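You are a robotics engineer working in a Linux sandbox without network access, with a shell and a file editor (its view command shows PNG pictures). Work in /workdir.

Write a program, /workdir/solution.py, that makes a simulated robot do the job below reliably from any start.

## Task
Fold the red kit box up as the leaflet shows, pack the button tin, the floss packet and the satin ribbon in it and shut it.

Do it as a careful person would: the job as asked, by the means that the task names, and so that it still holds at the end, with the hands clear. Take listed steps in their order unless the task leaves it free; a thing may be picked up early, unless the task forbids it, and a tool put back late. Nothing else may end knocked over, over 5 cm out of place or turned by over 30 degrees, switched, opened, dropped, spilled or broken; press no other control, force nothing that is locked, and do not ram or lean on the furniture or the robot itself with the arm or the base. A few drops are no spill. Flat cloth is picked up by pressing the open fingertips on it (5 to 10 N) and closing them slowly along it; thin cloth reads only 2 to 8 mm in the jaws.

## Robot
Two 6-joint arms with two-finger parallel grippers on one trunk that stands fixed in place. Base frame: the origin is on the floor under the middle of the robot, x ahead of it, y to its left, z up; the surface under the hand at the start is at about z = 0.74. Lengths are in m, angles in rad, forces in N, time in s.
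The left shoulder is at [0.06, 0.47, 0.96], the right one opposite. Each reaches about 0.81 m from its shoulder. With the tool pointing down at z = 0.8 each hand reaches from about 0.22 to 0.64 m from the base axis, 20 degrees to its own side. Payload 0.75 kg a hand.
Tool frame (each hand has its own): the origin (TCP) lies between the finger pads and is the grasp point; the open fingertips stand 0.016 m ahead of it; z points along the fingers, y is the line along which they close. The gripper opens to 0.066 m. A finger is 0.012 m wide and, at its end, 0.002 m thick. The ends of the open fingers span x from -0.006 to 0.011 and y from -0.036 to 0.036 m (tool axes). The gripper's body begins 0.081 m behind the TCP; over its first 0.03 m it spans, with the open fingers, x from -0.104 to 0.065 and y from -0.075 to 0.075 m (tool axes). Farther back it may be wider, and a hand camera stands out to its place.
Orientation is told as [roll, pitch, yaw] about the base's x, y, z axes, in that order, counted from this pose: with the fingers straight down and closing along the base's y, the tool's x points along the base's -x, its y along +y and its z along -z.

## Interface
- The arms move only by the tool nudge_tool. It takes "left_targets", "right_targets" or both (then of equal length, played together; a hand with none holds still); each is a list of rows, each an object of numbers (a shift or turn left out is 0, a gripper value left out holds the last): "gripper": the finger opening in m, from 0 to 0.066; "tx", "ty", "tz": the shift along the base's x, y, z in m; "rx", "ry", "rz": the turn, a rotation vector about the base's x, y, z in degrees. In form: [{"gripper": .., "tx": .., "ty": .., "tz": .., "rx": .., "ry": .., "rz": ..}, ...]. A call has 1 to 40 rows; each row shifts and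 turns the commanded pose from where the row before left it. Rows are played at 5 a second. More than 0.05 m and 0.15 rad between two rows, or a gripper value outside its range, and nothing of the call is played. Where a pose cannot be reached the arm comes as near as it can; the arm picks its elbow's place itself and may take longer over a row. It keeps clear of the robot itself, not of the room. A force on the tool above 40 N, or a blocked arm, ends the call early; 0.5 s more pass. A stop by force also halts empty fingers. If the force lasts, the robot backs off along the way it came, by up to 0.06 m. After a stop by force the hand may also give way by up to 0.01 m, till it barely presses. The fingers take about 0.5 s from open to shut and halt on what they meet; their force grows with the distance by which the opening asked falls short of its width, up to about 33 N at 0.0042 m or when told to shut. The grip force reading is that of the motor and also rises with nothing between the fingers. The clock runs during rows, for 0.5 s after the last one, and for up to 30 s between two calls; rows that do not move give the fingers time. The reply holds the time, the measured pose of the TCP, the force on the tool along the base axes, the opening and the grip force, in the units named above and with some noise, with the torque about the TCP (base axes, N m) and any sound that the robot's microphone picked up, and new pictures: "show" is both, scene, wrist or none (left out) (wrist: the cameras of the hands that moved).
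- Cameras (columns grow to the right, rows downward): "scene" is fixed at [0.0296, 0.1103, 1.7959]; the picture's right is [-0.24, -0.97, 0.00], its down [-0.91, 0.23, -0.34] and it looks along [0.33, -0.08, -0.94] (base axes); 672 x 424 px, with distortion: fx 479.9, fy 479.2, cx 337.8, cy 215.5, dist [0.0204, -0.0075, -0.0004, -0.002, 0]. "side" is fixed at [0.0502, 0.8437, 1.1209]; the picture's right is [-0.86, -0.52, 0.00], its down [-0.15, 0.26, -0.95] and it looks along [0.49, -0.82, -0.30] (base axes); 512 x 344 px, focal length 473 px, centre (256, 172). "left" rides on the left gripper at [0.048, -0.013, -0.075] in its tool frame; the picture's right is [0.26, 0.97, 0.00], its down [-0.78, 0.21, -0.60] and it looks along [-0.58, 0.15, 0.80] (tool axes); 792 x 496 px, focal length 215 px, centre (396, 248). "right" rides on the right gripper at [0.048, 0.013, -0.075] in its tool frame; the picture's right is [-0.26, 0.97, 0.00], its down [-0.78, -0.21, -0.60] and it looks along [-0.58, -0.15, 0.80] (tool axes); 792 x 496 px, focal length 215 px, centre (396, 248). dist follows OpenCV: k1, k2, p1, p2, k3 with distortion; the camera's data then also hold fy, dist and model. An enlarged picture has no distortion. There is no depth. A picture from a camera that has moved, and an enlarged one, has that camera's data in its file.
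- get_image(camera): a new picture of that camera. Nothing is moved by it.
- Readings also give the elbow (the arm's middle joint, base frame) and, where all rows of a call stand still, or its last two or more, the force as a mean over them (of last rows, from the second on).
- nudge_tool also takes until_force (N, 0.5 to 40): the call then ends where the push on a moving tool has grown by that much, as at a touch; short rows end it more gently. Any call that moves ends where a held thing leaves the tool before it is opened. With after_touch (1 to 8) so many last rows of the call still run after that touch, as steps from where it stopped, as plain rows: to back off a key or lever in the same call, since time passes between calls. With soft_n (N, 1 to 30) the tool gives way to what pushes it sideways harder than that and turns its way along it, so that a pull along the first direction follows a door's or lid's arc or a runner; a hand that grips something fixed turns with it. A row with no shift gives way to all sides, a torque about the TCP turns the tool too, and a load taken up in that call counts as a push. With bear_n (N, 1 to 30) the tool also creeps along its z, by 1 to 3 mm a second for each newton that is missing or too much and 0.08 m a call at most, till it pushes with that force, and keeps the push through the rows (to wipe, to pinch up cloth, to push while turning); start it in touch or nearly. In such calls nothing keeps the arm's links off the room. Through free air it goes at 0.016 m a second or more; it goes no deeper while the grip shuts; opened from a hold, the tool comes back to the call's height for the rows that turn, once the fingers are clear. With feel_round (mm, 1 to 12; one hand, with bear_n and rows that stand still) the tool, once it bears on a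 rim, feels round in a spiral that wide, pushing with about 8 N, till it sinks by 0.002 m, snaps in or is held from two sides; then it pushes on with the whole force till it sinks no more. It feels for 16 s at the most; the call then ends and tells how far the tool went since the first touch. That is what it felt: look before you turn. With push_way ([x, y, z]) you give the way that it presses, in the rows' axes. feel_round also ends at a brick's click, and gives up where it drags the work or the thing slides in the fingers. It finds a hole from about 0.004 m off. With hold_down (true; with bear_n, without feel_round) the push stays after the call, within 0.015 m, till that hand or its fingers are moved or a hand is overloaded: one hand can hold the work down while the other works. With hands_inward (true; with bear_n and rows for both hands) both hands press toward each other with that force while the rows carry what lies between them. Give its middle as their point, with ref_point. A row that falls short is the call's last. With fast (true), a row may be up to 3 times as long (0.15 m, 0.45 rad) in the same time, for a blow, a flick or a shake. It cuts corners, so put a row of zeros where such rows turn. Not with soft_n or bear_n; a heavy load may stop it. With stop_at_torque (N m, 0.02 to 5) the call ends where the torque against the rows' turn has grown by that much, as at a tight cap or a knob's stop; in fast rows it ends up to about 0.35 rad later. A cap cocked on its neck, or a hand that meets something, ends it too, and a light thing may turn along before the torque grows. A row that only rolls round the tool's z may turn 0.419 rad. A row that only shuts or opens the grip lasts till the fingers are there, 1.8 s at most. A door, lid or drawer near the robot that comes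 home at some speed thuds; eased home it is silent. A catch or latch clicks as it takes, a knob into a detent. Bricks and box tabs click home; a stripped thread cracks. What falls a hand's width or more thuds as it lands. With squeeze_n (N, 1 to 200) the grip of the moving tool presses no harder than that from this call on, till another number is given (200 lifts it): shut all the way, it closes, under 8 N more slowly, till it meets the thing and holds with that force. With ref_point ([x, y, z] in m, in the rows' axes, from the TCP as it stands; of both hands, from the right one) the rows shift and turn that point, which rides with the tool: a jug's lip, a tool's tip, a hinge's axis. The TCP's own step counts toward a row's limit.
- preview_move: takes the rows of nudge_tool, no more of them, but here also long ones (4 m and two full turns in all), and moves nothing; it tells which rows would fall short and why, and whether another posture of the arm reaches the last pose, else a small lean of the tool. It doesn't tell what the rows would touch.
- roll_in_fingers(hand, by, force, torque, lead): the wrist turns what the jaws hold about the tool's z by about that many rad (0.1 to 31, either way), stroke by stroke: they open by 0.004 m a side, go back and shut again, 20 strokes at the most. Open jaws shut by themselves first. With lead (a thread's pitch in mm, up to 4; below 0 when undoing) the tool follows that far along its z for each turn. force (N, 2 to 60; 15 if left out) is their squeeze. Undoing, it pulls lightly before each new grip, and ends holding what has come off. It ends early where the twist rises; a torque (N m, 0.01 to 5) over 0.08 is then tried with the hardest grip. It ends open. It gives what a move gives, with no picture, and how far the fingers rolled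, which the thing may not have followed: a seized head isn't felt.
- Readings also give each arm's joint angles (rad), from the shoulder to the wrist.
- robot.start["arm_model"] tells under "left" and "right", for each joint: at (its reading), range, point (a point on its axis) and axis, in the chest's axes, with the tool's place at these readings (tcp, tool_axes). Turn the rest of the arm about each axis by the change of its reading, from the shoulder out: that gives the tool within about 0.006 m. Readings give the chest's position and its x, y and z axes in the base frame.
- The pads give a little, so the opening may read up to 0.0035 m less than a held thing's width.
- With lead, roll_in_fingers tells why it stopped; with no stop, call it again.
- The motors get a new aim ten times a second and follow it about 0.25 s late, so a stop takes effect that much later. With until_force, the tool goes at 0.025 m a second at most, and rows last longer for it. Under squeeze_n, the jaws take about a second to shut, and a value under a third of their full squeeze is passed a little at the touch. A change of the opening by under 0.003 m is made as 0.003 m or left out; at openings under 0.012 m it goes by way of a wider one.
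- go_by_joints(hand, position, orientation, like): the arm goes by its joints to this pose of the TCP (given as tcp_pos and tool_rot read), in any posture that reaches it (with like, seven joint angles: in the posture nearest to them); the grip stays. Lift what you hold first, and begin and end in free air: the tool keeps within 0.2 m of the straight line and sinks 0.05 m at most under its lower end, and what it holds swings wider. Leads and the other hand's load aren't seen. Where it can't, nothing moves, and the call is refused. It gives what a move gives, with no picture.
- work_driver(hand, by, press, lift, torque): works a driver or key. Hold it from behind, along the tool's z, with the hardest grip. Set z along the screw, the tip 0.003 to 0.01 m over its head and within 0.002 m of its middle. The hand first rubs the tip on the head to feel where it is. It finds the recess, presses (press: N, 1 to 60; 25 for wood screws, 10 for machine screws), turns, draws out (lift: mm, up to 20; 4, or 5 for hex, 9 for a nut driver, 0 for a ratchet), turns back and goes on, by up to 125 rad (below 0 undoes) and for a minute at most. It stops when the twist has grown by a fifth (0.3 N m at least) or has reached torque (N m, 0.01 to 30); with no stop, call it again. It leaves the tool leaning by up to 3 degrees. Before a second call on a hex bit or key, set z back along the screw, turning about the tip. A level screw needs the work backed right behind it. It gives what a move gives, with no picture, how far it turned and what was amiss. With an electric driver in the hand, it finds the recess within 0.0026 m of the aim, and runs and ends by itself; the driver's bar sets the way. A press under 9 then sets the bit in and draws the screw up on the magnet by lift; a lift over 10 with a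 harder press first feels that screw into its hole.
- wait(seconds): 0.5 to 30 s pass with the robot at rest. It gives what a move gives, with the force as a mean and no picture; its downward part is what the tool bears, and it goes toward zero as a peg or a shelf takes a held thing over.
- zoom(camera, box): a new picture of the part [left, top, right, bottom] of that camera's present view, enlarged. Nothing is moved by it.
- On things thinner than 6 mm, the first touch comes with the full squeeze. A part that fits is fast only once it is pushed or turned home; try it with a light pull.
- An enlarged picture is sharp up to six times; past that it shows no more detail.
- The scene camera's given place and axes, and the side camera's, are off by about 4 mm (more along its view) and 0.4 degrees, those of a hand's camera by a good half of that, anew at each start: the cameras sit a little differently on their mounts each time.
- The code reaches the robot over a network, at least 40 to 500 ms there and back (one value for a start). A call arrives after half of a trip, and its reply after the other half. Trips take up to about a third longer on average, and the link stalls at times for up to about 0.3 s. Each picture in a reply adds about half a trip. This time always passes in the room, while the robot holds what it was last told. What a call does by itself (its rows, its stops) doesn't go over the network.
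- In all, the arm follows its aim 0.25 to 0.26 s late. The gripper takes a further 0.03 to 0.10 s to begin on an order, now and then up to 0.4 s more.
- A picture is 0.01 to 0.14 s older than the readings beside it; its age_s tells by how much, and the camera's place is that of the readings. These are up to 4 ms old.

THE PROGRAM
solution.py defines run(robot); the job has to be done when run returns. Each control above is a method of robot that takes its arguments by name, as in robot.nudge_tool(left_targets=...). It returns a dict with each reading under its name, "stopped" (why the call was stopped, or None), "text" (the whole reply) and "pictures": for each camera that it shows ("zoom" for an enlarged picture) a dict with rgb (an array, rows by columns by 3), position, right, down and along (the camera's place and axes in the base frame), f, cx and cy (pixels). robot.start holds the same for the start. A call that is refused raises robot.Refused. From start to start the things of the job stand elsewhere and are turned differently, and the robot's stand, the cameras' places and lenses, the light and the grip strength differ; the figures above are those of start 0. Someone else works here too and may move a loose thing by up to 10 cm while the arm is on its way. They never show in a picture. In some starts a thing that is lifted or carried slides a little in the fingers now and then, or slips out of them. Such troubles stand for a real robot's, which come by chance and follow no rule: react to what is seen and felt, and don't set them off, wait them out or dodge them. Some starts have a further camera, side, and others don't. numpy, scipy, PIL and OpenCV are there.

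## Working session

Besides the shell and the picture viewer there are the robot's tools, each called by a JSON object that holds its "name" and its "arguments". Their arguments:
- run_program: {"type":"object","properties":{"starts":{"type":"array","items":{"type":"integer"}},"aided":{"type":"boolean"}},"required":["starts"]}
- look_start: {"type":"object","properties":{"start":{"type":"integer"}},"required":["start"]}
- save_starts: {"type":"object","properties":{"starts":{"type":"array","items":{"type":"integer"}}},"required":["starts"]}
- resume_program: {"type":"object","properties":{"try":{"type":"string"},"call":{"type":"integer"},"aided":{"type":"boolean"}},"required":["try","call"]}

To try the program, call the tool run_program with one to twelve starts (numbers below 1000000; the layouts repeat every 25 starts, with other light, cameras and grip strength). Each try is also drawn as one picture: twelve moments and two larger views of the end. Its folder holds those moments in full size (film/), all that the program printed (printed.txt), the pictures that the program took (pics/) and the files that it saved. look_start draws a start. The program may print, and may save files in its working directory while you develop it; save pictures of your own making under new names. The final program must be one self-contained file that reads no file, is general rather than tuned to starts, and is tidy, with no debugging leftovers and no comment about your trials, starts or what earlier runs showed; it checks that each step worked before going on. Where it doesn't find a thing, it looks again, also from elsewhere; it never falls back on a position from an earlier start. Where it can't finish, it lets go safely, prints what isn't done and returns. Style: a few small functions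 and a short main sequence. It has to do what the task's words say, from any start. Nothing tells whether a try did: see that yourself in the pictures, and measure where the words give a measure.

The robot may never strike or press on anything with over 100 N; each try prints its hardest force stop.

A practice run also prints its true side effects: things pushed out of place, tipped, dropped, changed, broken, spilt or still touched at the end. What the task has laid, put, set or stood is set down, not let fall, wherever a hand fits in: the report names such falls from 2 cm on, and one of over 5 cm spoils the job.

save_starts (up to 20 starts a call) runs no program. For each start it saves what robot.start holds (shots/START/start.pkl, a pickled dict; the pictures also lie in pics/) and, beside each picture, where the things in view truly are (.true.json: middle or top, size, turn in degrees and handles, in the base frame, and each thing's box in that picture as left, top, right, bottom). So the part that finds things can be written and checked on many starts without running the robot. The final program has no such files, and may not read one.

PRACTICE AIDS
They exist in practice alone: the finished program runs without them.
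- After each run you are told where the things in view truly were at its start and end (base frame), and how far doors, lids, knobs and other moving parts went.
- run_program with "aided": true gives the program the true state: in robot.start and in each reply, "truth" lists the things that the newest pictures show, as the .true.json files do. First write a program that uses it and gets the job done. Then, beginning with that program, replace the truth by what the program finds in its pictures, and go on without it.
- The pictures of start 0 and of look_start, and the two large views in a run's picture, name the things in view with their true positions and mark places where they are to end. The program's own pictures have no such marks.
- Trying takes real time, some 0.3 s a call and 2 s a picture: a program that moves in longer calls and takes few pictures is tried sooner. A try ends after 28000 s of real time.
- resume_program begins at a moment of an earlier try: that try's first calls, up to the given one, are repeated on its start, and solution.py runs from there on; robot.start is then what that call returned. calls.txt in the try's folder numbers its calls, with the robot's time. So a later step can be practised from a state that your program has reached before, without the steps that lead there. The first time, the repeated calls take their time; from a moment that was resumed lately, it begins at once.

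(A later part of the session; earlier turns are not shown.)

View /tmp/w/ends.png

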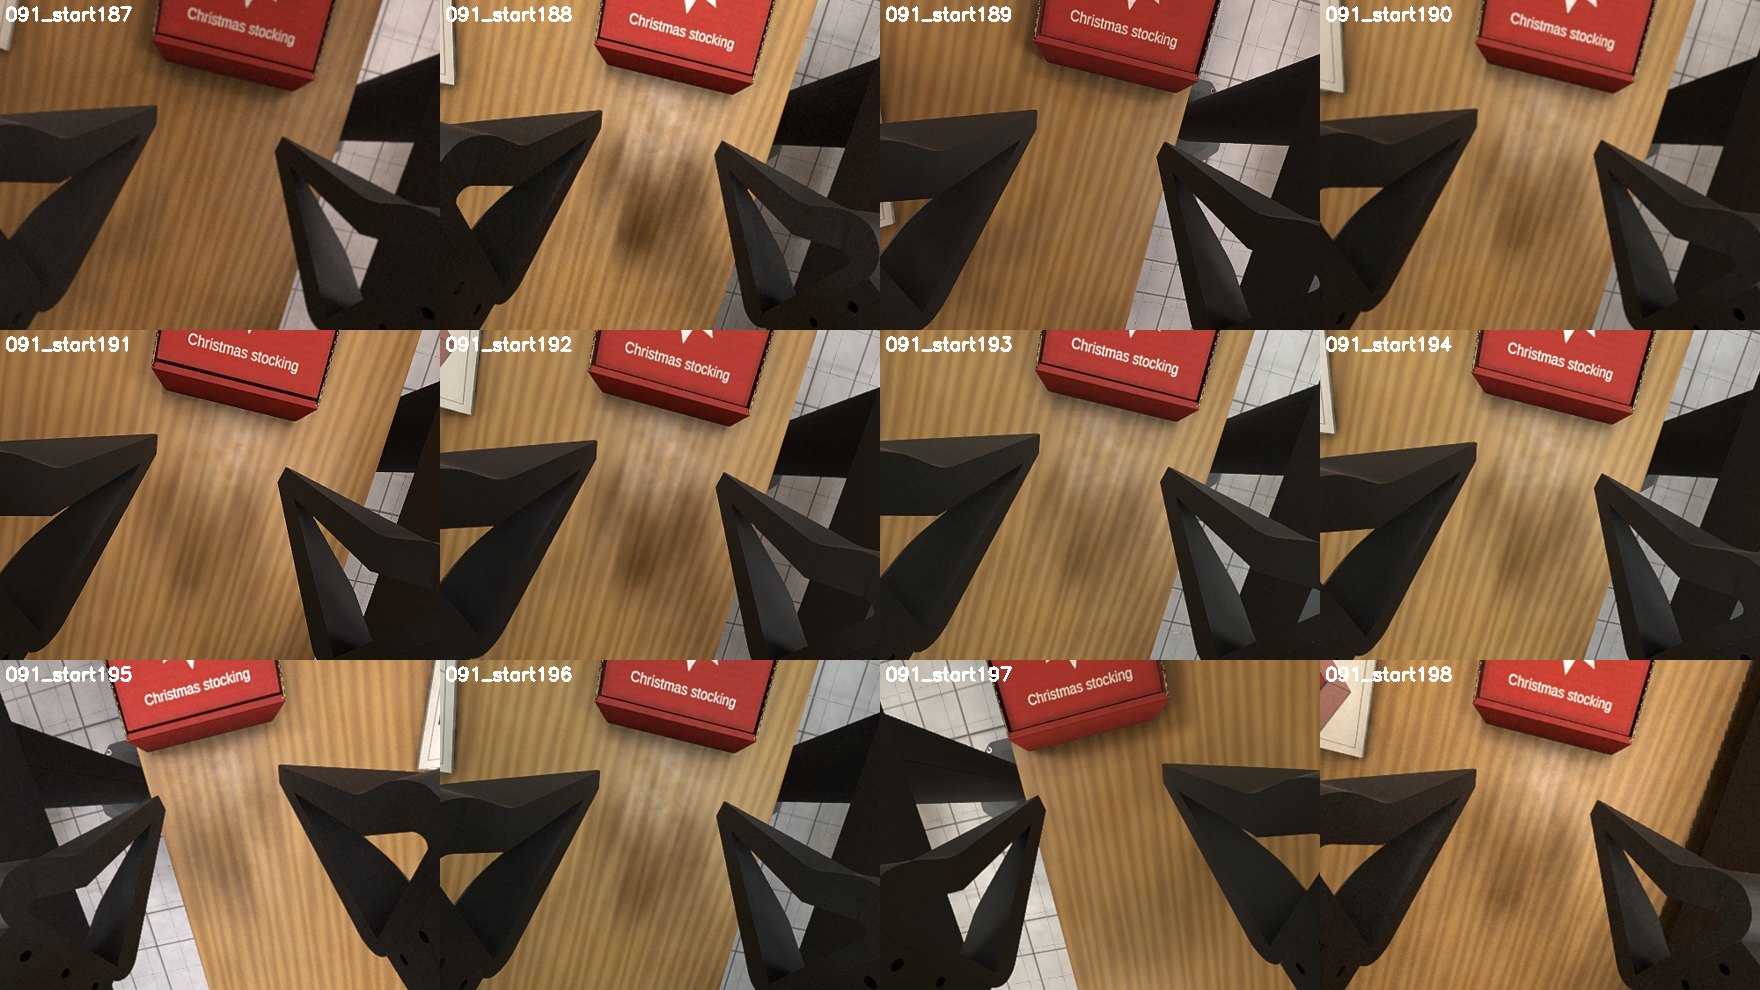

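{"name": "run_program", "arguments": {"starts": [199,200,201,202,203,204,205,206,207,208,209,210]}}

```text
start 199: the program ran to its end; ended at 1298 s after 487 calls; force stops 0; side effects: none; picture: runs/092_start199/film.png
truly, at the start (base frame, m): red kit box middle [0.364, 0.127, 0.741], turned -151.0 degrees; button tin middle [0.338, 0.31, 0.751], turned 2.0 degrees; red kit box inside top [0.365, 0.126, 0.742], turned -151.0 degrees; floss packet middle [0.292, 0.423, 0.749], turned -29.0 degrees; satin ribbon middle [0.396, -0.279, 0.749], turned -40.0 degrees; red kit box right side middle [0.271, 0.074, 0.741], turned to -0.0 degrees (shut 90.0, open 0.0); red kit box right back ear middle [0.325, -0.021, 0.741], turned to 0.0 degrees (shut 90.0, open 0.0); red kit box back wall middle [0.419, 0.031, 0.741], turned to 0.0 degrees (shut 90.0, open 0.0); red kit box right front ear middle [0.216, 0.172, 0.741], turned to -0.0 degrees (shut 90.0, open 0.0); red kit box right lid wing middle [0.388, -0.114, 0.741], turned to 0.0 degrees (shut 90.0, open 0.0); red kit box inner wall middle [0.282, 0.272, 0.741], turned to -0.0 degrees (shut 90.0, open 0.0); red kit box left front ear middle [0.402, 0.277, 0.741], turned to -0.0 degrees (shut 90.0, open 0.0); red kit box wall top middle [0.296, 0.248, 0.741], turned to -0.0 degrees (shut 90.0, open 0.0); red kit box lid middle [0.471, -0.063, 0.741], turned to 0.0 degrees (shut 90.0, open 0.0); red kit box front wall middle [0.31, 0.223, 0.741], turned to -0.0 degrees (shut 90.0, open 0.0); red kit box left side middle [0.458, 0.18, 0.741], turned to 0.0 degrees (shut 90.0, open 0.0)
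truly, at the end (base frame, m): red kit box middle [0.398, 0.003, 0.741], turned -179.0 degrees; button tin middle [0.425, 0.036, 0.751], turned -90.0 degrees; red kit box inside top [0.398, 0.002, 0.742], turned -179.0 degrees; floss packet middle [0.368, 0.025, 0.751], turned -89.0 degrees; satin ribbon middle [0.421, -0.036, 0.751], turned -127.0 degrees; corner post middle [0.32, -0.85, 0.793], turned -90.0 degrees; red kit box wall top middle [0.397, 0.086, 0.793], turned to 95.5 degrees (shut 90.0, open 0.0); red kit box right front ear middle [0.345, 0.085, 0.767], turned to 89.6 degrees (shut 90.0, open 0.0)
truly, parts that move: red kit box right side turns from 90 (shut) to 0 (open) degrees: -0 at the start, -0 to 147.1 on the way, 89.7 at the end; red kit box right back ear turns from 90 (shut) to 0 (open) degrees: 0 at the start, -22.3 to 165 on the way, 90.9 at the end; red kit box back wall turns from 90 (shut) to 0 (open) degrees: 0 at the start, -1.4 to 90.6 on the way, 87.9 at the end; red kit box right front ear turns from 90 (shut) to 0 (open) degrees: -0 at the start, -22.4 to 132 on the way, 89.6 at the end; red kit box right lid wing turns from 90 (shut) to 0 (open) degrees: 0 at the start, 0 to 158.6 on the way, 94.3 at the end; red kit box inner wall turns from 90 (shut) to 0 (open) degrees: -0 at the start, -0.1 to 92.1 on the way, 83.6 at the end; red kit box left front ear turns from 90 (shut) to 0 (open) degrees: -0 at the start, -7.6 to 132.5 on the way, 89.6 at the end; red kit box wall top turns from 90 (shut) to 0 (open) degrees: -0 at the start, -0 to 112.2 on the way, 95.5 at the end
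The box is folded, packed and shut.

start 200: the program ran to its end; ended at 1318 s after 478 calls; force stops 1, the hardest at 40 N; side effects: none; picture: runs/092_start200/film.png
truly, at the start (base frame, m): red kit box middle [0.405, 0.036, 0.741], turned 175.0 degrees; button tin middle [0.358, 0.318, 0.749], turned 24.0 degrees; red kit box inside top [0.405, 0.035, 0.742], turned 175.0 degrees; floss packet middle [0.544, 0.387, 0.749], turned -134.0 degrees; satin ribbon middle [0.414, -0.467, 0.749], turned -1.0 degrees; red kit box right back ear middle [0.289, -0.064, 0.741], turned to 0.0 degrees (shut 90.0, open 0.0); red kit box back wall middle [0.396, -0.074, 0.741], turned to -0.0 degrees (shut 90.0, open 0.0); red kit box right front ear middle [0.309, 0.156, 0.741], turned to -0.0 degrees (shut 90.0, open 0.0); red kit box right lid wing middle [0.288, -0.176, 0.741], turned to 0.0 degrees (shut 90.0, open 0.0); red kit box lid middle [0.386, -0.181, 0.741], turned to 0.0 degrees (shut 90.0, open 0.0); red kit box wall top middle [0.417, 0.174, 0.741], turned to -0.0 degrees (shut 90.0, open 0.0); red kit box front wall middle [0.415, 0.146, 0.741], turned to -0.0 degrees (shut 90.0, open 0.0); red kit box inner wall middle [0.42, 0.202, 0.741], turned to -0.0 degrees (shut 90.0, open 0.0); red kit box right side middle [0.299, 0.045, 0.741], turned to -0.0 degrees (shut 90.0, open 0.0); red kit box left lid wing middle [0.484, -0.193, 0.741], turned to 0.0 degrees (shut 90.0, open 0.0); red kit box left back ear middle [0.502, -0.083, 0.741], turned to 0.0 degrees (shut 90.0, open 0.0)
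truly, at the end (base frame, m): red kit box middle [0.402, 0.003, 0.741], turned -179.0 degrees; button tin middle [0.429, 0.034, 0.751], turned 90.0 degrees; red kit box inside top [0.402, 0.002, 0.742], turned -179.0 degrees; floss packet middle [0.373, 0.025, 0.751], turned -89.0 degrees; satin ribbon middle [0.423, -0.036, 0.751], turned -90.0 degrees; red kit box wall top middle [0.401, 0.086, 0.793], turned to 95.3 degrees (shut 90.0, open 0.0); red kit box right front ear middle [0.349, 0.084, 0.767], turned to 89.6 degrees (shut 90.0, open 0.0)
truly, parts that move: red kit box right back ear turns from 90 (shut) to 0 (open) degrees: 0 at the start, -26 to 165.6 on the way, 94 at the end; red kit box back wall turns from 90 (shut) to 0 (open) degrees: -0 at the start, -1.6 to 90.6 on the way, 88.2 at the end; red kit box right front ear turns from 90 (shut) to 0 (open) degrees: -0 at the start, -26.1 to 133.1 on the way, 89.6 at the end; red kit box right lid wing turns from 90 (shut) to 0 (open) degrees: 0 at the start, 0 to 159.1 on the way, 94.6 at the end; red kit box lid turns from 90 (shut) to 0 (open) degrees: 0 at the start, -1.6 to 93.5 on the way, 93.5 at the end; red kit box wall top turns from 90 (shut) to 0 (open) degrees: -0 at the start, -0 to 112.9 on the way, 95.3 at the end; red kit box front wall turns from 90 (shut) to 0 (open) degrees: -0 at the start, -0 to 90.5 on the way, 89.5 at the end; red kit box inner wall turns from 90 (shut) to 0 (open) degrees: -0 at the start, -0.1 to 92.2 on the way, 83.9 at the end
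Trouble: stopped in row 1 (right hand): the force on the tool passed its limit at 40 N (the readings are from after the stop); the commanded pose is now the measured one
The box is folded, packed and shut.

start 201: the program ran to its end; ended at 1323 s after 489 calls; force stops 0; side effects: none; picture: runs/092_start201/film.png
truly, at the start (base frame, m): red kit box middle [0.461, 0.03, 0.741], turned -174.0 degrees; button tin middle [0.603, 0.357, 0.749], turned 53.0 degrees; red kit box inside top [0.461, 0.029, 0.742], turned -174.0 degrees; floss packet middle [0.401, 0.294, 0.749], turned -65.0 degrees; satin ribbon middle [0.402, -0.429, 0.749], turned -56.0 degrees; red kit box inner wall middle [0.444, 0.196, 0.741], turned to -0.0 degrees (shut 90.0, open 0.0); red kit box right front ear middle [0.343, 0.13, 0.741], turned to -0.0 degrees (shut 90.0, open 0.0); red kit box right back ear middle [0.367, -0.09, 0.741], turned to 0.0 degrees (shut 90.0, open 0.0); red kit box wall top middle [0.447, 0.169, 0.741], turned to -0.0 degrees (shut 90.0, open 0.0); red kit box front wall middle [0.45, 0.14, 0.741], turned to -0.0 degrees (shut 90.0, open 0.0); red kit box right side middle [0.355, 0.019, 0.741], turned to -0.0 degrees (shut 90.0, open 0.0); red kit box right lid wing middle [0.387, -0.2, 0.741], turned to 0.0 degrees (shut 90.0, open 0.0); red kit box back wall middle [0.473, -0.08, 0.741], turned to -0.0 degrees (shut 90.0, open 0.0); red kit box left front ear middle [0.556, 0.152, 0.741], turned to -0.0 degrees (shut 90.0, open 0.0); red kit box lid middle [0.484, -0.186, 0.741], turned to 0.0 degrees (shut 90.0, open 0.0); red kit box left side middle [0.568, 0.041, 0.741], turned to -0.0 degrees (shut 90.0, open 0.0)
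truly, at the end (base frame, m): red kit box middle [0.408, 0.001, 0.741], turned 180.0 degrees; button tin middle [0.436, 0.032, 0.751], turned 90.0 degrees; red kit box inside top [0.408, 0.0, 0.742], turned 180.0 degrees; floss packet middle [0.379, 0.024, 0.751], turned 90.0 degrees; satin ribbon middle [0.428, -0.042, 0.751], turned 34.0 degrees; red kit box right front ear middle [0.356, 0.083, 0.767], turned to 89.6 degrees (shut 90.0, open 0.0); red kit box wall top middle [0.408, 0.083, 0.793], turned to 94.5 degrees (shut 90.0, open 0.0)
truly, parts that move: red kit box inner wall turns from 90 (shut) to 0 (open) degrees: -0 at the start, -0.1 to 95.6 on the way, 84.7 at the end; red kit box right front ear turns from 90 (shut) to 0 (open) degrees: -0 at the start, -21.5 to 132.9 on the way, 89.6 at the end; red kit box right back ear turns from 90 (shut) to 0 (open) degrees: 0 at the start, -21.5 to 164.3 on the way, 96.8 at the end; red kit box wall top turns from 90 (shut) to 0 (open) degrees: -0 at the start, -0 to 111.8 on the way, 94.5 at the end; red kit box front wall turns from 90 (shut) to 0 (open) degrees: -0 at the start, -0 to 90.5 on the way, 89.5 at the end; red kit box right side turns from 90 (shut) to 0 (open) degrees: -0 at the start, -0 to 146.8 on the way, 89.6 at the end; red kit box right lid wing turns from 90 (shut) to 0 (open) degrees: 0 at the start, 0 to 156.5 on the way, 92.9 at the end; red kit box back wall turns from 90 (shut) to 0 (open) degrees: -0 at the start, -1.5 to 90.6 on the way, 88.4 at the end
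The box is folded, packed and shut.

start 202: the program ran to its end; ended at 1333 s after 442 calls; force stops 0; side effects: none; picture: runs/092_start202/film.png
truly, at the start (base frame, m): red kit box middle [0.369, 0.084, 0.741], turned 161.0 degrees; button tin middle [0.514, 0.343, 0.749], turned -37.0 degrees; red kit box inside top [0.369, 0.083, 0.742], turned 161.0 degrees; floss packet middle [0.376, 0.35, 0.749], turned -64.0 degrees; satin ribbon middle [0.601, -0.417, 0.749], turned -30.0 degrees; red kit box back wall middle [0.333, -0.02, 0.741], turned to -0.0 degrees (shut 90.0, open 0.0); red kit box lid middle [0.298, -0.121, 0.741], turned to -0.0 degrees (shut 90.0, open 0.0); red kit box left lid wing middle [0.389, -0.157, 0.741], turned to 0.0 degrees (shut 90.0, open 0.0); red kit box left back ear middle [0.434, -0.055, 0.741], turned to 0.0 degrees (shut 90.0, open 0.0); red kit box right lid wing middle [0.204, -0.093, 0.741], turned to 0.0 degrees (shut 90.0, open 0.0); red kit box right back ear middle [0.232, 0.015, 0.741], turned to 0.0 degrees (shut 90.0, open 0.0); red kit box lid flap middle [0.264, -0.218, 0.741], turned to 0.0 degrees (shut 90.0, open 0.0); red kit box inner wall middle [0.424, 0.242, 0.741], turned to -0.0 degrees (shut 90.0, open 0.0); red kit box wall top middle [0.415, 0.216, 0.741], turned to -0.0 degrees (shut 90.0, open 0.0); red kit box left side middle [0.47, 0.049, 0.741], turned to -0.0 degrees (shut 90.0, open 0.0); red kit box front wall middle [0.406, 0.189, 0.741], turned to -0.0 degrees (shut 90.0, open 0.0)
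truly, at the end (base frame, m): red kit box middle [0.408, 0.005, 0.741], turned -180.0 degrees; button tin middle [0.433, 0.035, 0.751], turned -90.0 degrees; red kit box inside top [0.408, 0.004, 0.742], turned -180.0 degrees; floss packet middle [0.377, 0.027, 0.751], turned -90.0 degrees; satin ribbon middle [0.428, -0.038, 0.751], turned 61.0 degrees; corner post middle [0.37, -0.85, 0.793], turned -90.0 degrees; red kit box wall top middle [0.408, 0.087, 0.793], turned to 95.1 degrees (shut 90.0, open 0.0); red kit box right front ear middle [0.356, 0.087, 0.767], turned to 89.6 degrees (shut 90.0, open 0.0)
truly, parts that move: red kit box back wall turns from 90 (shut) to 0 (open) degrees: -0 at the start, -0.5 to 90.6 on the way, 87.9 at the end; red kit box lid turns from 90 (shut) to 0 (open) degrees: -0 at the start, -1.5 to 92.9 on the way, 92.9 at the end; red kit box left lid wing turns from 90 (shut) to 0 (open) degrees: 0 at the start, 0 to 151.3 on the way, 89.8 at the end; red kit box left back ear turns from 90 (shut) to 0 (open) degrees: 0 at the start, -8.4 to 163.2 on the way, 91.5 at the end; red kit box right lid wing turns from 90 (shut) to 0 (open) degrees: 0 at the start, 0 to 156.2 on the way, 92.9 at the end; red kit box right back ear turns from 90 (shut) to 0 (open) degrees: 0 at the start, -23.4 to 166.2 on the way, 91.7 at the end; red kit box lid flap turns from 90 (shut) to 0 (open) degrees: 0 at the start, -15.5 to 111 on the way, 87 at the end; red kit box inner wall turns from 90 (shut) to 0 (open) degrees: -0 at the start, -0.1 to 92.2 on the way, 84.1 at the end
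The box is folded, packed and shut.

start 203: the program ran to its end; ended at 1377 s after 538 calls; force stops 1, the hardest at 40 N; side effects: none; picture: runs/092_start203/film.png
truly, at the start (base frame, m): red kit box middle [0.502, 0.2, 0.741], turned 161.0 degrees; button tin middle [0.6, 0.381, 0.751], turned 104.0 degrees; red kit box inside top [0.501, 0.199, 0.742], turned 161.0 degrees; floss packet middle [0.718, 0.427, 0.749], turned -29.0 degrees; satin ribbon middle [0.455, -0.302, 0.749], turned -123.0 degrees; red kit box right lid wing middle [0.337, 0.022, 0.741], turned to 0.0 degrees (shut 90.0, open 0.0); red kit box lid middle [0.431, -0.006, 0.741], turned to 0.0 degrees (shut 90.0, open 0.0); red kit box lid flap middle [0.398, -0.103, 0.741], turned to 0.0 degrees (shut 90.0, open 0.0); red kit box right back ear middle [0.365, 0.13, 0.741], turned to 0.0 degrees (shut 90.0, open 0.0); red kit box back wall middle [0.466, 0.095, 0.741], turned to -0.0 degrees (shut 90.0, open 0.0); red kit box left lid wing middle [0.523, -0.041, 0.741], turned to 0.0 degrees (shut 90.0, open 0.0); red kit box right front ear middle [0.437, 0.34, 0.741], turned to -0.0 degrees (shut 90.0, open 0.0); red kit box left back ear middle [0.567, 0.061, 0.741], turned to 0.0 degrees (shut 90.0, open 0.0); red kit box right side middle [0.4, 0.235, 0.741], turned to -0.0 degrees (shut 90.0, open 0.0); red kit box front wall middle [0.537, 0.305, 0.741], turned to -0.0 degrees (shut 90.0, open 0.0); red kit box wall top middle [0.547, 0.332, 0.741], turned to -0.0 degrees (shut 90.0, open 0.0)
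truly, at the end (base frame, m): red kit box middle [0.397, 0.007, 0.741], turned -180.0 degrees; button tin middle [0.424, 0.037, 0.751], turned -90.0 degrees; red kit box inside top [0.397, 0.005, 0.742], turned -180.0 degrees; floss packet middle [0.367, 0.031, 0.751], turned -89.0 degrees; satin ribbon middle [0.419, -0.036, 0.751], turned -33.0 degrees; corner post middle [0.42, -0.8, 0.793], turned -90.0 degrees; red kit box right front ear middle [0.345, 0.089, 0.767], turned to 89.6 degrees (shut 90.0, open 0.0); red kit box wall top middle [0.396, 0.089, 0.793], turned to 93.6 degrees (shut 90.0, open 0.0)
truly, parts that move: red kit box right lid wing turns from 90 (shut) to 0 (open) degrees: 0 at the start, 0 to 160.1 on the way, 95.1 at the end; red kit box lid turns from 90 (shut) to 0 (open) degrees: 0 at the start, -1.6 to 92.7 on the way, 92.7 at the end; red kit box lid flap turns from 90 (shut) to 0 (open) degrees: 0 at the start, -14.7 to 122 on the way, 86.9 at the end; red kit box right back ear turns from 90 (shut) to 0 (open) degrees: 0 at the start, -24.9 to 164.5 on the way, 96.4 at the end; red kit box back wall turns from 90 (shut) to 0 (open) degrees: -0 at the start, -1.4 to 90.6 on the way, 88.4 at the end; red kit box left lid wing turns from 90 (shut) to 0 (open) degrees: 0 at the start, 0 to 150.3 on the way, 89 at the end; red kit box right front ear turns from 90 (shut) to 0 (open) degrees: -0 at the start, -25 to 133 on the way, 89.6 at the end; red kit box left back ear turns from 90 (shut) to 0 (open) degrees: 0 at the start, -7.5 to 165.1 on the way, 96.3 at the end
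Trouble: stopped in row 1 (right hand): the force on the tool passed its limit at 40 N (the readings are from after the stop); the commanded pose is now the measured one
The box is folded, packed and shut.

start 204: the program ran to its end; ended at 1272 s after 487 calls; force stops 0; side effects: none; picture: runs/092_start204/film.png
truly, at the start (base frame, m): red kit box middle [0.46, 0.158, 0.741], turned 160.0 degrees; button tin middle [0.624, 0.293, 0.75], turned 162.0 degrees; red kit box inside top [0.46, 0.156, 0.742], turned 160.0 degrees; floss packet middle [0.367, 0.383, 0.749], turned 165.0 degrees; satin ribbon middle [0.441, -0.322, 0.749], turned 167.0 degrees; red kit box right front ear middle [0.399, 0.299, 0.741], turned to -0.0 degrees (shut 90.0, open 0.0); red kit box inner wall middle [0.518, 0.314, 0.741], turned to 0.0 degrees (shut 90.0, open 0.0); red kit box wall top middle [0.508, 0.288, 0.741], turned to 0.0 degrees (shut 90.0, open 0.0); red kit box front wall middle [0.499, 0.261, 0.741], turned to -0.0 degrees (shut 90.0, open 0.0); red kit box right lid wing middle [0.291, -0.016, 0.741], turned to 0.0 degrees (shut 90.0, open 0.0); red kit box right side middle [0.36, 0.195, 0.741], turned to -0.0 degrees (shut 90.0, open 0.0); red kit box lid middle [0.384, -0.047, 0.741], turned to 0.0 degrees (shut 90.0, open 0.0); red kit box left front ear middle [0.599, 0.225, 0.741], turned to 0.0 degrees (shut 90.0, open 0.0); red kit box lid flap middle [0.348, -0.143, 0.741], turned to 0.0 degrees (shut 90.0, open 0.0); red kit box right back ear middle [0.322, 0.092, 0.741], turned to 0.0 degrees (shut 90.0, open 0.0); red kit box back wall middle [0.421, 0.054, 0.741], turned to -0.0 degrees (shut 90.0, open 0.0)
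truly, at the end (base frame, m): red kit box middle [0.404, 0.007, 0.741], turned -180.0 degrees; button tin middle [0.43, 0.041, 0.751], turned -90.0 degrees; red kit box inside top [0.404, 0.006, 0.742], turned -180.0 degrees; floss packet middle [0.374, 0.033, 0.751], turned 90.0 degrees; satin ribbon middle [0.426, -0.034, 0.751], turned -103.0 degrees; corner post middle [0.37, -0.85, 0.793], turned -90.0 degrees; red kit box right front ear middle [0.352, 0.09, 0.767], turned to 89.6 degrees (shut 90.0, open 0.0); red kit box wall top middle [0.404, 0.09, 0.793], turned to 91.7 degrees (shut 90.0, open 0.0)
truly, parts that move: red kit box right front ear turns from 90 (shut) to 0 (open) degrees: -0 at the start, -23.7 to 131.6 on the way, 89.6 at the end; red kit box inner wall turns from 90 (shut) to 0 (open) degrees: 0 at the start, 0 to 126.9 on the way, 87.5 at the end; red kit box wall top turns from 90 (shut) to 0 (open) degrees: 0 at the start, -0.1 to 92 on the way, 91.7 at the end; red kit box front wall turns from 90 (shut) to 0 (open) degrees: -0 at the start, -0 to 90.5 on the way, 89.5 at the end; red kit box right lid wing turns from 90 (shut) to 0 (open) degrees: 0 at the start, 0 to 158.1 on the way, 93.9 at the end; red kit box right side turns from 90 (shut) to 0 (open) degrees: -0 at the start, -0 to 147.5 on the way, 89.4 at the end; red kit box lid turns from 90 (shut) to 0 (open) degrees: 0 at the start, -1.6 to 92.1 on the way, 92.1 at the end; red kit box left front ear turns from 90 (shut) to 0 (open) degrees: 0 at the start, -4.5 to 131.2 on the way, 89.6 at the end
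Trouble: the box isn't where it should be
The box is folded, packed and shut.

start 205: the program ran to its end; ended at 1299 s after 462 calls; force stops 0; side effects: none; picture: runs/092_start205/film.png
truly, at the start (base frame, m): red kit box middle [0.452, 0.09, 0.741], turned 4.0 degrees; button tin middle [0.322, 0.495, 0.749], turned 65.0 degrees; red kit box inside top [0.452, 0.091, 0.742], turned 4.0 degrees; floss packet middle [0.47, 0.531, 0.749], turned 169.0 degrees; satin ribbon middle [0.466, -0.221, 0.749], turned 75.0 degrees; red kit box left lid wing middle [0.338, 0.304, 0.741], turned to 0.0 degrees (shut 90.0, open 0.0); red kit box lid middle [0.436, 0.307, 0.741], turned to 0.0 degrees (shut 90.0, open 0.0); red kit box lid flap middle [0.429, 0.41, 0.741], turned to 0.0 degrees (shut 90.0, open 0.0); red kit box left back ear middle [0.338, 0.192, 0.741], turned to 0.0 degrees (shut 90.0, open 0.0); red kit box left front ear middle [0.354, -0.029, 0.741], turned to -0.0 degrees (shut 90.0, open 0.0); red kit box back wall middle [0.444, 0.2, 0.741], turned to -0.0 degrees (shut 90.0, open 0.0); red kit box left side middle [0.346, 0.082, 0.741], turned to -0.0 degrees (shut 90.0, open 0.0); red kit box right lid wing middle [0.534, 0.318, 0.741], turned to 0.0 degrees (shut 90.0, open 0.0); red kit box front wall middle [0.461, -0.02, 0.741], turned to -0.0 degrees (shut 90.0, open 0.0); red kit box wall top middle [0.463, -0.049, 0.741], turned to -0.0 degrees (shut 90.0, open 0.0); red kit box inner wall middle [0.465, -0.077, 0.741], turned to -0.0 degrees (shut 90.0, open 0.0)
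truly, at the end (base frame, m): red kit box middle [0.395, 0.005, 0.741], turned -1.0 degrees; button tin middle [0.423, 0.036, 0.751], turned 89.0 degrees; red kit box inside top [0.395, 0.006, 0.742], turned -1.0 degrees; floss packet middle [0.368, 0.03, 0.751], turned 88.0 degrees; satin ribbon middle [0.414, -0.038, 0.751], turned 165.0 degrees; corner post middle [0.32, -0.75, 0.793], turned -90.0 degrees; corner post middle [0.32, -0.81, 0.793], turned -90.0 degrees; door panel middle [0.436, -0.775, 0.793], turned -90.0 degrees; corner post middle [0.32, -0.87, 0.793], turned -90.0 degrees; red kit box left back ear middle [0.343, 0.084, 0.767], turned to 96.8 degrees (shut 90.0, open 0.0)
truly, parts that move: red kit box left lid wing turns from 90 (shut) to 0 (open) degrees: 0 at the start, 0 to 159.1 on the way, 94.5 at the end; red kit box lid turns from 90 (shut) to 0 (open) degrees: 0 at the start, -1.5 to 93.3 on the way, 93.3 at the end; red kit box lid flap turns from 90 (shut) to 0 (open) degrees: 0 at the start, -15.5 to 126.7 on the way, 86.7 at the end; red kit box left back ear turns from 90 (shut) to 0 (open) degrees: 0 at the start, -27.7 to 165.6 on the way, 96.8 at the end; red kit box left front ear turns from 90 (shut) to 0 (open) degrees: -0 at the start, -27.7 to 133.1 on the way, 89.6 at the end; red kit box back wall turns from 90 (shut) to 0 (open) degrees: -0 at the start, -0.5 to 90.6 on the way, 88.4 at the end; red kit box left side turns from 90 (shut) to 0 (open) degrees: -0 at the start, -0 to 149.9 on the way, 89.7 at the end; red kit box right lid wing turns from 90 (shut) to 0 (open) degrees: 0 at the start, 0 to 149.7 on the way, 88.7 at the end
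The box is folded, packed and shut.

start 206: the program ran to its end; ended at 1347 s after 465 calls; force stops 0; side effects: none; picture: runs/092_start206/film.png
truly, at the start (base frame, m): red kit box middle [0.443, -0.066, 0.741], turned 5.0 degrees; button tin middle [0.654, 0.322, 0.749], turned 73.0 degrees; red kit box inside top [0.443, -0.065, 0.742], turned 5.0 degrees; floss packet middle [0.349, 0.343, 0.749], turned 29.0 degrees; satin ribbon middle [0.47, -0.402, 0.749], turned 156.0 degrees; red kit box left lid wing middle [0.326, 0.146, 0.741], turned to 0.0 degrees (shut 90.0, open 0.0); red kit box lid middle [0.424, 0.151, 0.741], turned to 0.0 degrees (shut 90.0, open 0.0); red kit box lid flap middle [0.415, 0.253, 0.741], turned to 0.0 degrees (shut 90.0, open 0.0); red kit box left front ear middle [0.346, -0.186, 0.741], turned to -0.0 degrees (shut 90.0, open 0.0); red kit box front wall middle [0.452, -0.177, 0.741], turned to -0.0 degrees (shut 90.0, open 0.0); red kit box right lid wing middle [0.522, 0.163, 0.741], turned to 0.0 degrees (shut 90.0, open 0.0); red kit box back wall middle [0.433, 0.044, 0.741], turned to -0.0 degrees (shut 90.0, open 0.0); red kit box wall top middle [0.454, -0.205, 0.741], turned to -0.0 degrees (shut 90.0, open 0.0); red kit box left back ear middle [0.327, 0.034, 0.741], turned to 0.0 degrees (shut 90.0, open 0.0); red kit box inner wall middle [0.457, -0.233, 0.741], turned to -0.0 degrees (shut 90.0, open 0.0); red kit box left side middle [0.336, -0.075, 0.741], turned to -0.0 degrees (shut 90.0, open 0.0)
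truly, at the end (base frame, m): red kit box middle [0.402, -0.001, 0.741], turned 0.0 degrees; button tin middle [0.432, 0.027, 0.751], turned 91.0 degrees; red kit box inside top [0.402, 0.0, 0.742], turned 0.0 degrees; floss packet middle [0.372, 0.022, 0.751], turned -91.0 degrees; satin ribbon middle [0.423, -0.044, 0.751], turned 65.0 degrees; red kit box left front ear middle [0.35, -0.084, 0.767], turned to 89.6 degrees (shut 90.0, open 0.0)
truly, parts that move: red kit box left lid wing turns from 90 (shut) to 0 (open) degrees: 0 at the start, 0 to 157.2 on the way, 93.5 at the end; red kit box lid turns from 90 (shut) to 0 (open) degrees: 0 at the start, -1.6 to 93 on the way, 93 at the end; red kit box lid flap turns from 90 (shut) to 0 (open) degrees: 0 at the start, -15.9 to 127.6 on the way, 87 at the end; red kit box left front ear turns from 90 (shut) to 0 (open) degrees: -0 at the start, -27.6 to 134.3 on the way, 89.6 at the end; red kit box front wall turns from 90 (shut) to 0 (open) degrees: -0 at the start, -0 to 90.5 on the way, 89.5 at the end; red kit box right lid wing turns from 90 (shut) to 0 (open) degrees: 0 at the start, 0 to 152.1 on the way, 90.2 at the end; red kit box back wall turns from 90 (shut) to 0 (open) degrees: -0 at the start, -2 to 90.6 on the way, 88.5 at the end; red kit box wall top turns from 90 (shut) to 0 (open) degrees: -0 at the start, -0 to 115.4 on the way, 96.2 at the end
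The box is folded, packed and shut.

start 207: the program ran to its end; ended at 948 s after 315 calls; force stops 0; side effects: none; picture: runs/092_start207/film.png
truly, at the start (base frame, m): red kit box middle [0.459, 0.08, 0.741], turned -176.0 degrees; button tin middle [0.623, 0.315, 0.749], turned -178.0 degrees; red kit box inside top [0.459, 0.078, 0.742], turned -176.0 degrees; floss packet middle [0.488, 0.352, 0.749], turned -9.0 degrees; satin ribbon middle [0.565, -0.452, 0.749], turned 145.0 degrees; red kit box right lid wing middle [0.378, -0.149, 0.741], turned to 0.0 degrees (shut 90.0, open 0.0); red kit box right back ear middle [0.361, -0.038, 0.741], turned to 0.0 degrees (shut 90.0, open 0.0); red kit box inner wall middle [0.446, 0.246, 0.741], turned to -0.0 degrees (shut 90.0, open 0.0); red kit box wall top middle [0.448, 0.218, 0.741], turned to -0.0 degrees (shut 90.0, open 0.0); red kit box front wall middle [0.45, 0.19, 0.741], turned to -0.0 degrees (shut 90.0, open 0.0); red kit box right front ear middle [0.343, 0.183, 0.741], turned to -0.0 degrees (shut 90.0, open 0.0); red kit box lid middle [0.475, -0.137, 0.741], turned to 0.0 degrees (shut 90.0, open 0.0); red kit box back wall middle [0.467, -0.031, 0.741], turned to -0.0 degrees (shut 90.0, open 0.0); red kit box right side middle [0.352, 0.071, 0.741], turned to -0.0 degrees (shut 90.0, open 0.0); red kit box left front ear middle [0.556, 0.199, 0.741], turned to -0.0 degrees (shut 90.0, open 0.0); red kit box lid flap middle [0.483, -0.24, 0.741], turned to 0.0 degrees (shut 90.0, open 0.0)
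truly, at the end (base frame, m): red kit box middle [0.397, -0.027, 0.741], turned -179.0 degrees; button tin middle [0.623, 0.315, 0.749], turned -178.0 degrees; red kit box inside top [0.397, -0.028, 0.742], turned -179.0 degrees; floss packet middle [0.488, 0.352, 0.749], turned -9.0 degrees; satin ribbon middle [0.565, -0.452, 0.749], turned 145.0 degrees; red kit box lid flap middle [0.4, -0.347, 0.741], turned to 0.3 degrees (shut 90.0, open 0.0); red kit box right lid wing middle [0.301, -0.249, 0.741], turned to 0.1 degrees (shut 90.0, open 0.0); red kit box lid middle [0.399, -0.244, 0.741], turned to -0.0 degrees (shut 90.0, open 0.0); red kit box left lid wing middle [0.497, -0.247, 0.741], turned to 0.1 degrees (shut 90.0, open 0.0); red kit box right back ear middle [0.309, -0.137, 0.766], turned to -12.7 degrees (shut 90.0, open 0.0); red kit box back wall middle [0.398, -0.137, 0.741], turned to 0.0 degrees (shut 90.0, open 0.0); red kit box inner wall middle [0.395, 0.092, 0.802], turned to 9.4 degrees (shut 90.0, open 0.0); red kit box wall top middle [0.395, 0.099, 0.775], turned to 56.9 degrees (shut 90.0, open 0.0); red kit box left back ear middle [0.486, -0.136, 0.766], turned to -1.3 degrees (shut 90.0, open 0.0)
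truly, parts that move: red kit box right lid wing turns from 90 (shut) to 0 (open) degrees: 0 at the start, 0 to 0.1 on the way, 0.1 at the end; red kit box right back ear turns from 90 (shut) to 0 (open) degrees: 0 at the start, -27.8 to 0 on the way, -12.7 at the end; red kit box inner wall turns from 90 (shut) to 0 (open) degrees: -0 at the start, -0.1 to 25.9 on the way, 9.4 at the end; red kit box wall top turns from 90 (shut) to 0 (open) degrees: -0 at the start, -0 to 111.8 on the way, 56.9 at the end; red kit box front wall turns from 90 (shut) to 0 (open) degrees: -0 at the start, -0 to 98.9 on the way, 37.7 at the end; red kit box right front ear turns from 90 (shut) to 0 (open) degrees: -0 at the start, -27.8 to 133.4 on the way, 83.9 at the end; red kit box lid turns from 90 (shut) to 0 (open) degrees: 0 at the start, 0 to 0.2 on the way, -0 at the end; red kit box back wall turns from 90 (shut) to 0 (open) degrees: -0 at the start, -0.8 to -0 on the way, 0 at the end
Trouble: the left hand can't reach [444.  59. 814.]
Trouble: the left hand can't reach [447.  59. 814.]
Trouble: the left hand can't reach [441.  44. 814.]
Trouble: the box isn't where it should be
Trouble: the box isn't where it should be
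Not done: lock the front wall, turn the far back ear in, turn the near back ear in, fold the back wall, fold the far wing, fold the near wing, fold the lid's flap, stand the lid up, pack the button tin, pack the floss packet, pack the satin ribbon, shut the box

start 208: the program ran to its end; ended at 1415 s after 468 calls; force stops 0; side effects: none; picture: runs/092_start208/film.png
truly, at the start (base frame, m): red kit box middle [0.357, 0.119, 0.741], turned -40.0 degrees; button tin middle [0.32, 0.353, 0.749], turned 16.0 degrees; red kit box inside top [0.358, 0.12, 0.742], turned -40.0 degrees; floss packet middle [0.385, 0.513, 0.749], turned -75.0 degrees; satin ribbon middle [0.573, -0.221, 0.749], turned 169.0 degrees; red kit box front wall middle [0.286, 0.034, 0.741], turned to -0.0 degrees (shut 90.0, open 0.0); red kit box wall top middle [0.268, 0.013, 0.741], turned to -0.0 degrees (shut 90.0, open 0.0); red kit box inner wall middle [0.25, -0.009, 0.741], turned to -0.0 degrees (shut 90.0, open 0.0); red kit box right front ear middle [0.367, -0.035, 0.741], turned to -0.0 degrees (shut 90.0, open 0.0); red kit box left front ear middle [0.204, 0.102, 0.741], turned to -0.0 degrees (shut 90.0, open 0.0); red kit box right side middle [0.439, 0.05, 0.741], turned to -0.0 degrees (shut 90.0, open 0.0); red kit box left side middle [0.275, 0.188, 0.741], turned to -0.0 degrees (shut 90.0, open 0.0); red kit box back wall middle [0.428, 0.204, 0.741], turned to -0.0 degrees (shut 90.0, open 0.0); red kit box right back ear middle [0.51, 0.134, 0.741], turned to 0.0 degrees (shut 90.0, open 0.0); red kit box left back ear middle [0.346, 0.272, 0.741], turned to 0.0 degrees (shut 90.0, open 0.0); red kit box left lid wing middle [0.425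, 0.352, 0.741], turned to 0.0 degrees (shut 90.0, open 0.0)
truly, at the end (base frame, m): red kit box middle [0.401, -0.009, 0.741], turned -1.0 degrees; button tin middle [0.429, 0.021, 0.751], turned -91.0 degrees; red kit box inside top [0.401, -0.008, 0.742], turned -1.0 degrees; floss packet middle [0.369, 0.013, 0.751], turned -90.0 degrees; satin ribbon middle [0.419, -0.056, 0.751], turned -102.0 degrees; corner post middle [0.32, -0.75, 0.793], turned -90.0 degrees; corner post middle [0.32, -0.81, 0.793], turned -90.0 degrees; door panel middle [0.436, -0.775, 0.793], turned -90.0 degrees; red kit box wall top middle [0.399, -0.091, 0.793], turned to 95.6 degrees (shut 90.0, open 0.0); red kit box left front ear middle [0.347, -0.09, 0.767], turned to 89.6 degrees (shut 90.0, open 0.0); corner post middle [0.32, -0.87, 0.793], turned -90.0 degrees
truly, parts that move: red kit box front wall turns from 90 (shut) to 0 (open) degrees: -0 at the start, -0 to 90.5 on the way, 89.5 at the end; red kit box wall top turns from 90 (shut) to 0 (open) degrees: -0 at the start, -0 to 114.5 on the way, 95.6 at the end; red kit box inner wall turns from 90 (shut) to 0 (open) degrees: -0 at the start, -0.1 to 92 on the way, 83.6 at the end; red kit box right front ear turns from 90 (shut) to 0 (open) degrees: -0 at the start, -6.9 to 131.8 on the way, 89.6 at the end; red kit box left front ear turns from 90 (shut) to 0 (open) degrees: -0 at the start, -36.2 to 131.5 on the way, 89.6 at the end; red kit box right side turns from 90 (shut) to 0 (open) degrees: -0 at the start, -0 to 141 on the way, 89.7 at the end; red kit box left side turns from 90 (shut) to 0 (open) degrees: -0 at the start, -0 to 151.9 on the way, 89.7 at the end; red kit box back wall turns from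 90 (shut) to 0 (open) degrees: -0 at the start, -0.6 to 90.6 on the way, 88.2 at the end
The box is folded, packed and shut.

start 209: the program ran to its end; ended at 1338 s after 463 calls; force stops 0; side effects: none; picture: runs/092_start209/film.png
truly, at the start (base frame, m): red kit box middle [0.436, -0.056, 0.741], turned 11.0 degrees; button tin middle [0.652, 0.386, 0.749], turned 138.0 degrees; red kit box inside top [0.435, -0.055, 0.742], turned 11.0 degrees; floss packet middle [0.439, 0.378, 0.749], turned 170.0 degrees; satin ribbon middle [0.473, -0.321, 0.749], turned -15.0 degrees; red kit box left lid wing middle [0.298, 0.144, 0.741], turned to 0.0 degrees (shut 90.0, open 0.0); red kit box left side middle [0.33, -0.075, 0.741], turned to 0.0 degrees (shut 90.0, open 0.0); red kit box lid middle [0.396, 0.158, 0.741], turned to 0.0 degrees (shut 90.0, open 0.0); red kit box left front ear middle [0.351, -0.185, 0.741], turned to -0.0 degrees (shut 90.0, open 0.0); red kit box lid flap middle [0.377, 0.259, 0.741], turned to 0.0 degrees (shut 90.0, open 0.0); red kit box left back ear middle [0.31, 0.033, 0.741], turned to 0.0 degrees (shut 90.0, open 0.0); red kit box front wall middle [0.456, -0.165, 0.741], turned to -0.0 degrees (shut 90.0, open 0.0); red kit box back wall middle [0.415, 0.053, 0.741], turned to -0.0 degrees (shut 90.0, open 0.0); red kit box wall top middle [0.461, -0.193, 0.741], turned to -0.0 degrees (shut 90.0, open 0.0); red kit box right lid wing middle [0.491, 0.18, 0.741], turned to 0.0 degrees (shut 90.0, open 0.0); red kit box inner wall middle [0.466, -0.22, 0.741], turned to -0.0 degrees (shut 90.0, open 0.0)
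truly, at the end (base frame, m): red kit box middle [0.404, -0.006, 0.741], turned -1.0 degrees; button tin middle [0.437, 0.03, 0.751], turned 89.0 degrees; red kit box inside top [0.404, -0.005, 0.742], turned -1.0 degrees; floss packet middle [0.376, 0.018, 0.751], turned -92.0 degrees; satin ribbon middle [0.423, -0.05, 0.751], turned 75.0 degrees; red kit box wall top middle [0.402, -0.089, 0.793], turned to 93.4 degrees (shut 90.0, open 0.0); red kit box left front ear middle [0.35, -0.088, 0.767], turned to 89.6 degrees (shut 90.0, open 0.0)
truly, parts that move: red kit box left lid wing turns from 90 (shut) to 0 (open) degrees: 0 at the start, 0 to 156.3 on the way, 92.9 at the end; red kit box left side turns from 90 (shut) to 0 (open) degrees: 0 at the start, 0 to 149.5 on the way, 89.5 at the end; red kit box lid turns from 90 (shut) to 0 (open) degrees: 0 at the start, -1.6 to 92.6 on the way, 92.6 at the end; red kit box left front ear turns from 90 (shut) to 0 (open) degrees: -0 at the start, -27.7 to 132.7 on the way, 89.6 at the end; red kit box lid flap turns from 90 (shut) to 0 (open) degrees: 0 at the start, -15.8 to 122.3 on the way, 87.4 at the end; red kit box left back ear turns from 90 (shut) to 0 (open) degrees: 0 at the start, -27.7 to 164.4 on the way, 96.7 at the end; red kit box front wall turns from 90 (shut) to 0 (open) degrees: -0 at the start, -0 to 90.5 on the way, 89.5 at the end; red kit box back wall turns from 90 (shut) to 0 (open) degrees: -0 at the start, -1.1 to 90.6 on the way, 88.4 at the end
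The box is folded, packed and shut.

start 210: the program ran to its end; ended at 1255 s after 476 calls; force stops 0; side effects: none; picture: runs/092_start210/film.png
truly, at the start (base frame, m): red kit box middle [0.483, 0.045, 0.741], turned -174.0 degrees; button tin middle [0.686, 0.218, 0.749], turned -99.0 degrees; red kit box inside top [0.483, 0.044, 0.742], turned -174.0 degrees; floss packet middle [0.6, 0.321, 0.749], turned -133.0 degrees; satin ribbon middle [0.487, -0.374, 0.749], turned -15.0 degrees; red kit box right lid wing middle [0.41, -0.186, 0.741], turned to 0.0 degrees (shut 90.0, open 0.0); red kit box right back ear middle [0.389, -0.076, 0.741], turned to 0.0 degrees (shut 90.0, open 0.0); red kit box lid middle [0.507, -0.171, 0.741], turned to 0.0 degrees (shut 90.0, open 0.0); red kit box back wall middle [0.495, -0.065, 0.741], turned to -0.0 degrees (shut 90.0, open 0.0); red kit box right side middle [0.376, 0.033, 0.741], turned to -0.0 degrees (shut 90.0, open 0.0); red kit box lid flap middle [0.519, -0.273, 0.741], turned to 0.0 degrees (shut 90.0, open 0.0); red kit box left lid wing middle [0.605, -0.164, 0.741], turned to 0.0 degrees (shut 90.0, open 0.0); red kit box left back ear middle [0.601, -0.052, 0.741], turned to 0.0 degrees (shut 90.0, open 0.0); red kit box right front ear middle [0.364, 0.144, 0.741], turned to -0.0 degrees (shut 90.0, open 0.0); red kit box left side middle [0.589, 0.057, 0.741], turned to -0.0 degrees (shut 90.0, open 0.0); red kit box wall top middle [0.467, 0.184, 0.741], turned to -0.0 degrees (shut 90.0, open 0.0)
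truly, at the end (base frame, m): red kit box middle [0.41, 0.004, 0.741], turned -180.0 degrees; button tin middle [0.435, 0.035, 0.751], turned -89.0 degrees; red kit box inside top [0.41, 0.003, 0.742], turned -180.0 degrees; floss packet middle [0.376, 0.031, 0.751], turned -90.0 degrees; satin ribbon middle [0.432, -0.036, 0.751], turned 76.0 degrees
truly, parts that move: red kit box right lid wing turns from 90 (shut) to 0 (open) degrees: 0 at the start, 0 to 156.3 on the way, 92.8 at the end; red kit box right back ear turns from 90 (shut) to 0 (open) degrees: 0 at the start, -26.1 to 166 on the way, 98.2 at the end; red kit box lid turns from 90 (shut) to 0 (open) degrees: 0 at the start, -1.6 to 92.8 on the way, 92.8 at the end; red kit box back wall turns from 90 (shut) to 0 (open) degrees: -0 at the start, -0.5 to 90.6 on the way, 88.6 at the end; red kit box right side turns from 90 (shut) to 0 (open) degrees: -0 at the start, -0 to 148.3 on the way, 89.6 at the end; red kit box lid flap turns from 90 (shut) to 0 (open) degrees: 0 at the start, -15.5 to 118.7 on the way, 87.2 at the end; red kit box left lid wing turns from 90 (shut) to 0 (open) degrees: 0 at the start, 0 to 154 on the way, 91.3 at the end; red kit box left back ear turns from 90 (shut) to 0 (open) degrees: 0 at the start, -10.6 to 166.1 on the way, 98.2 at the end
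The box is folded, packed and shut.
```

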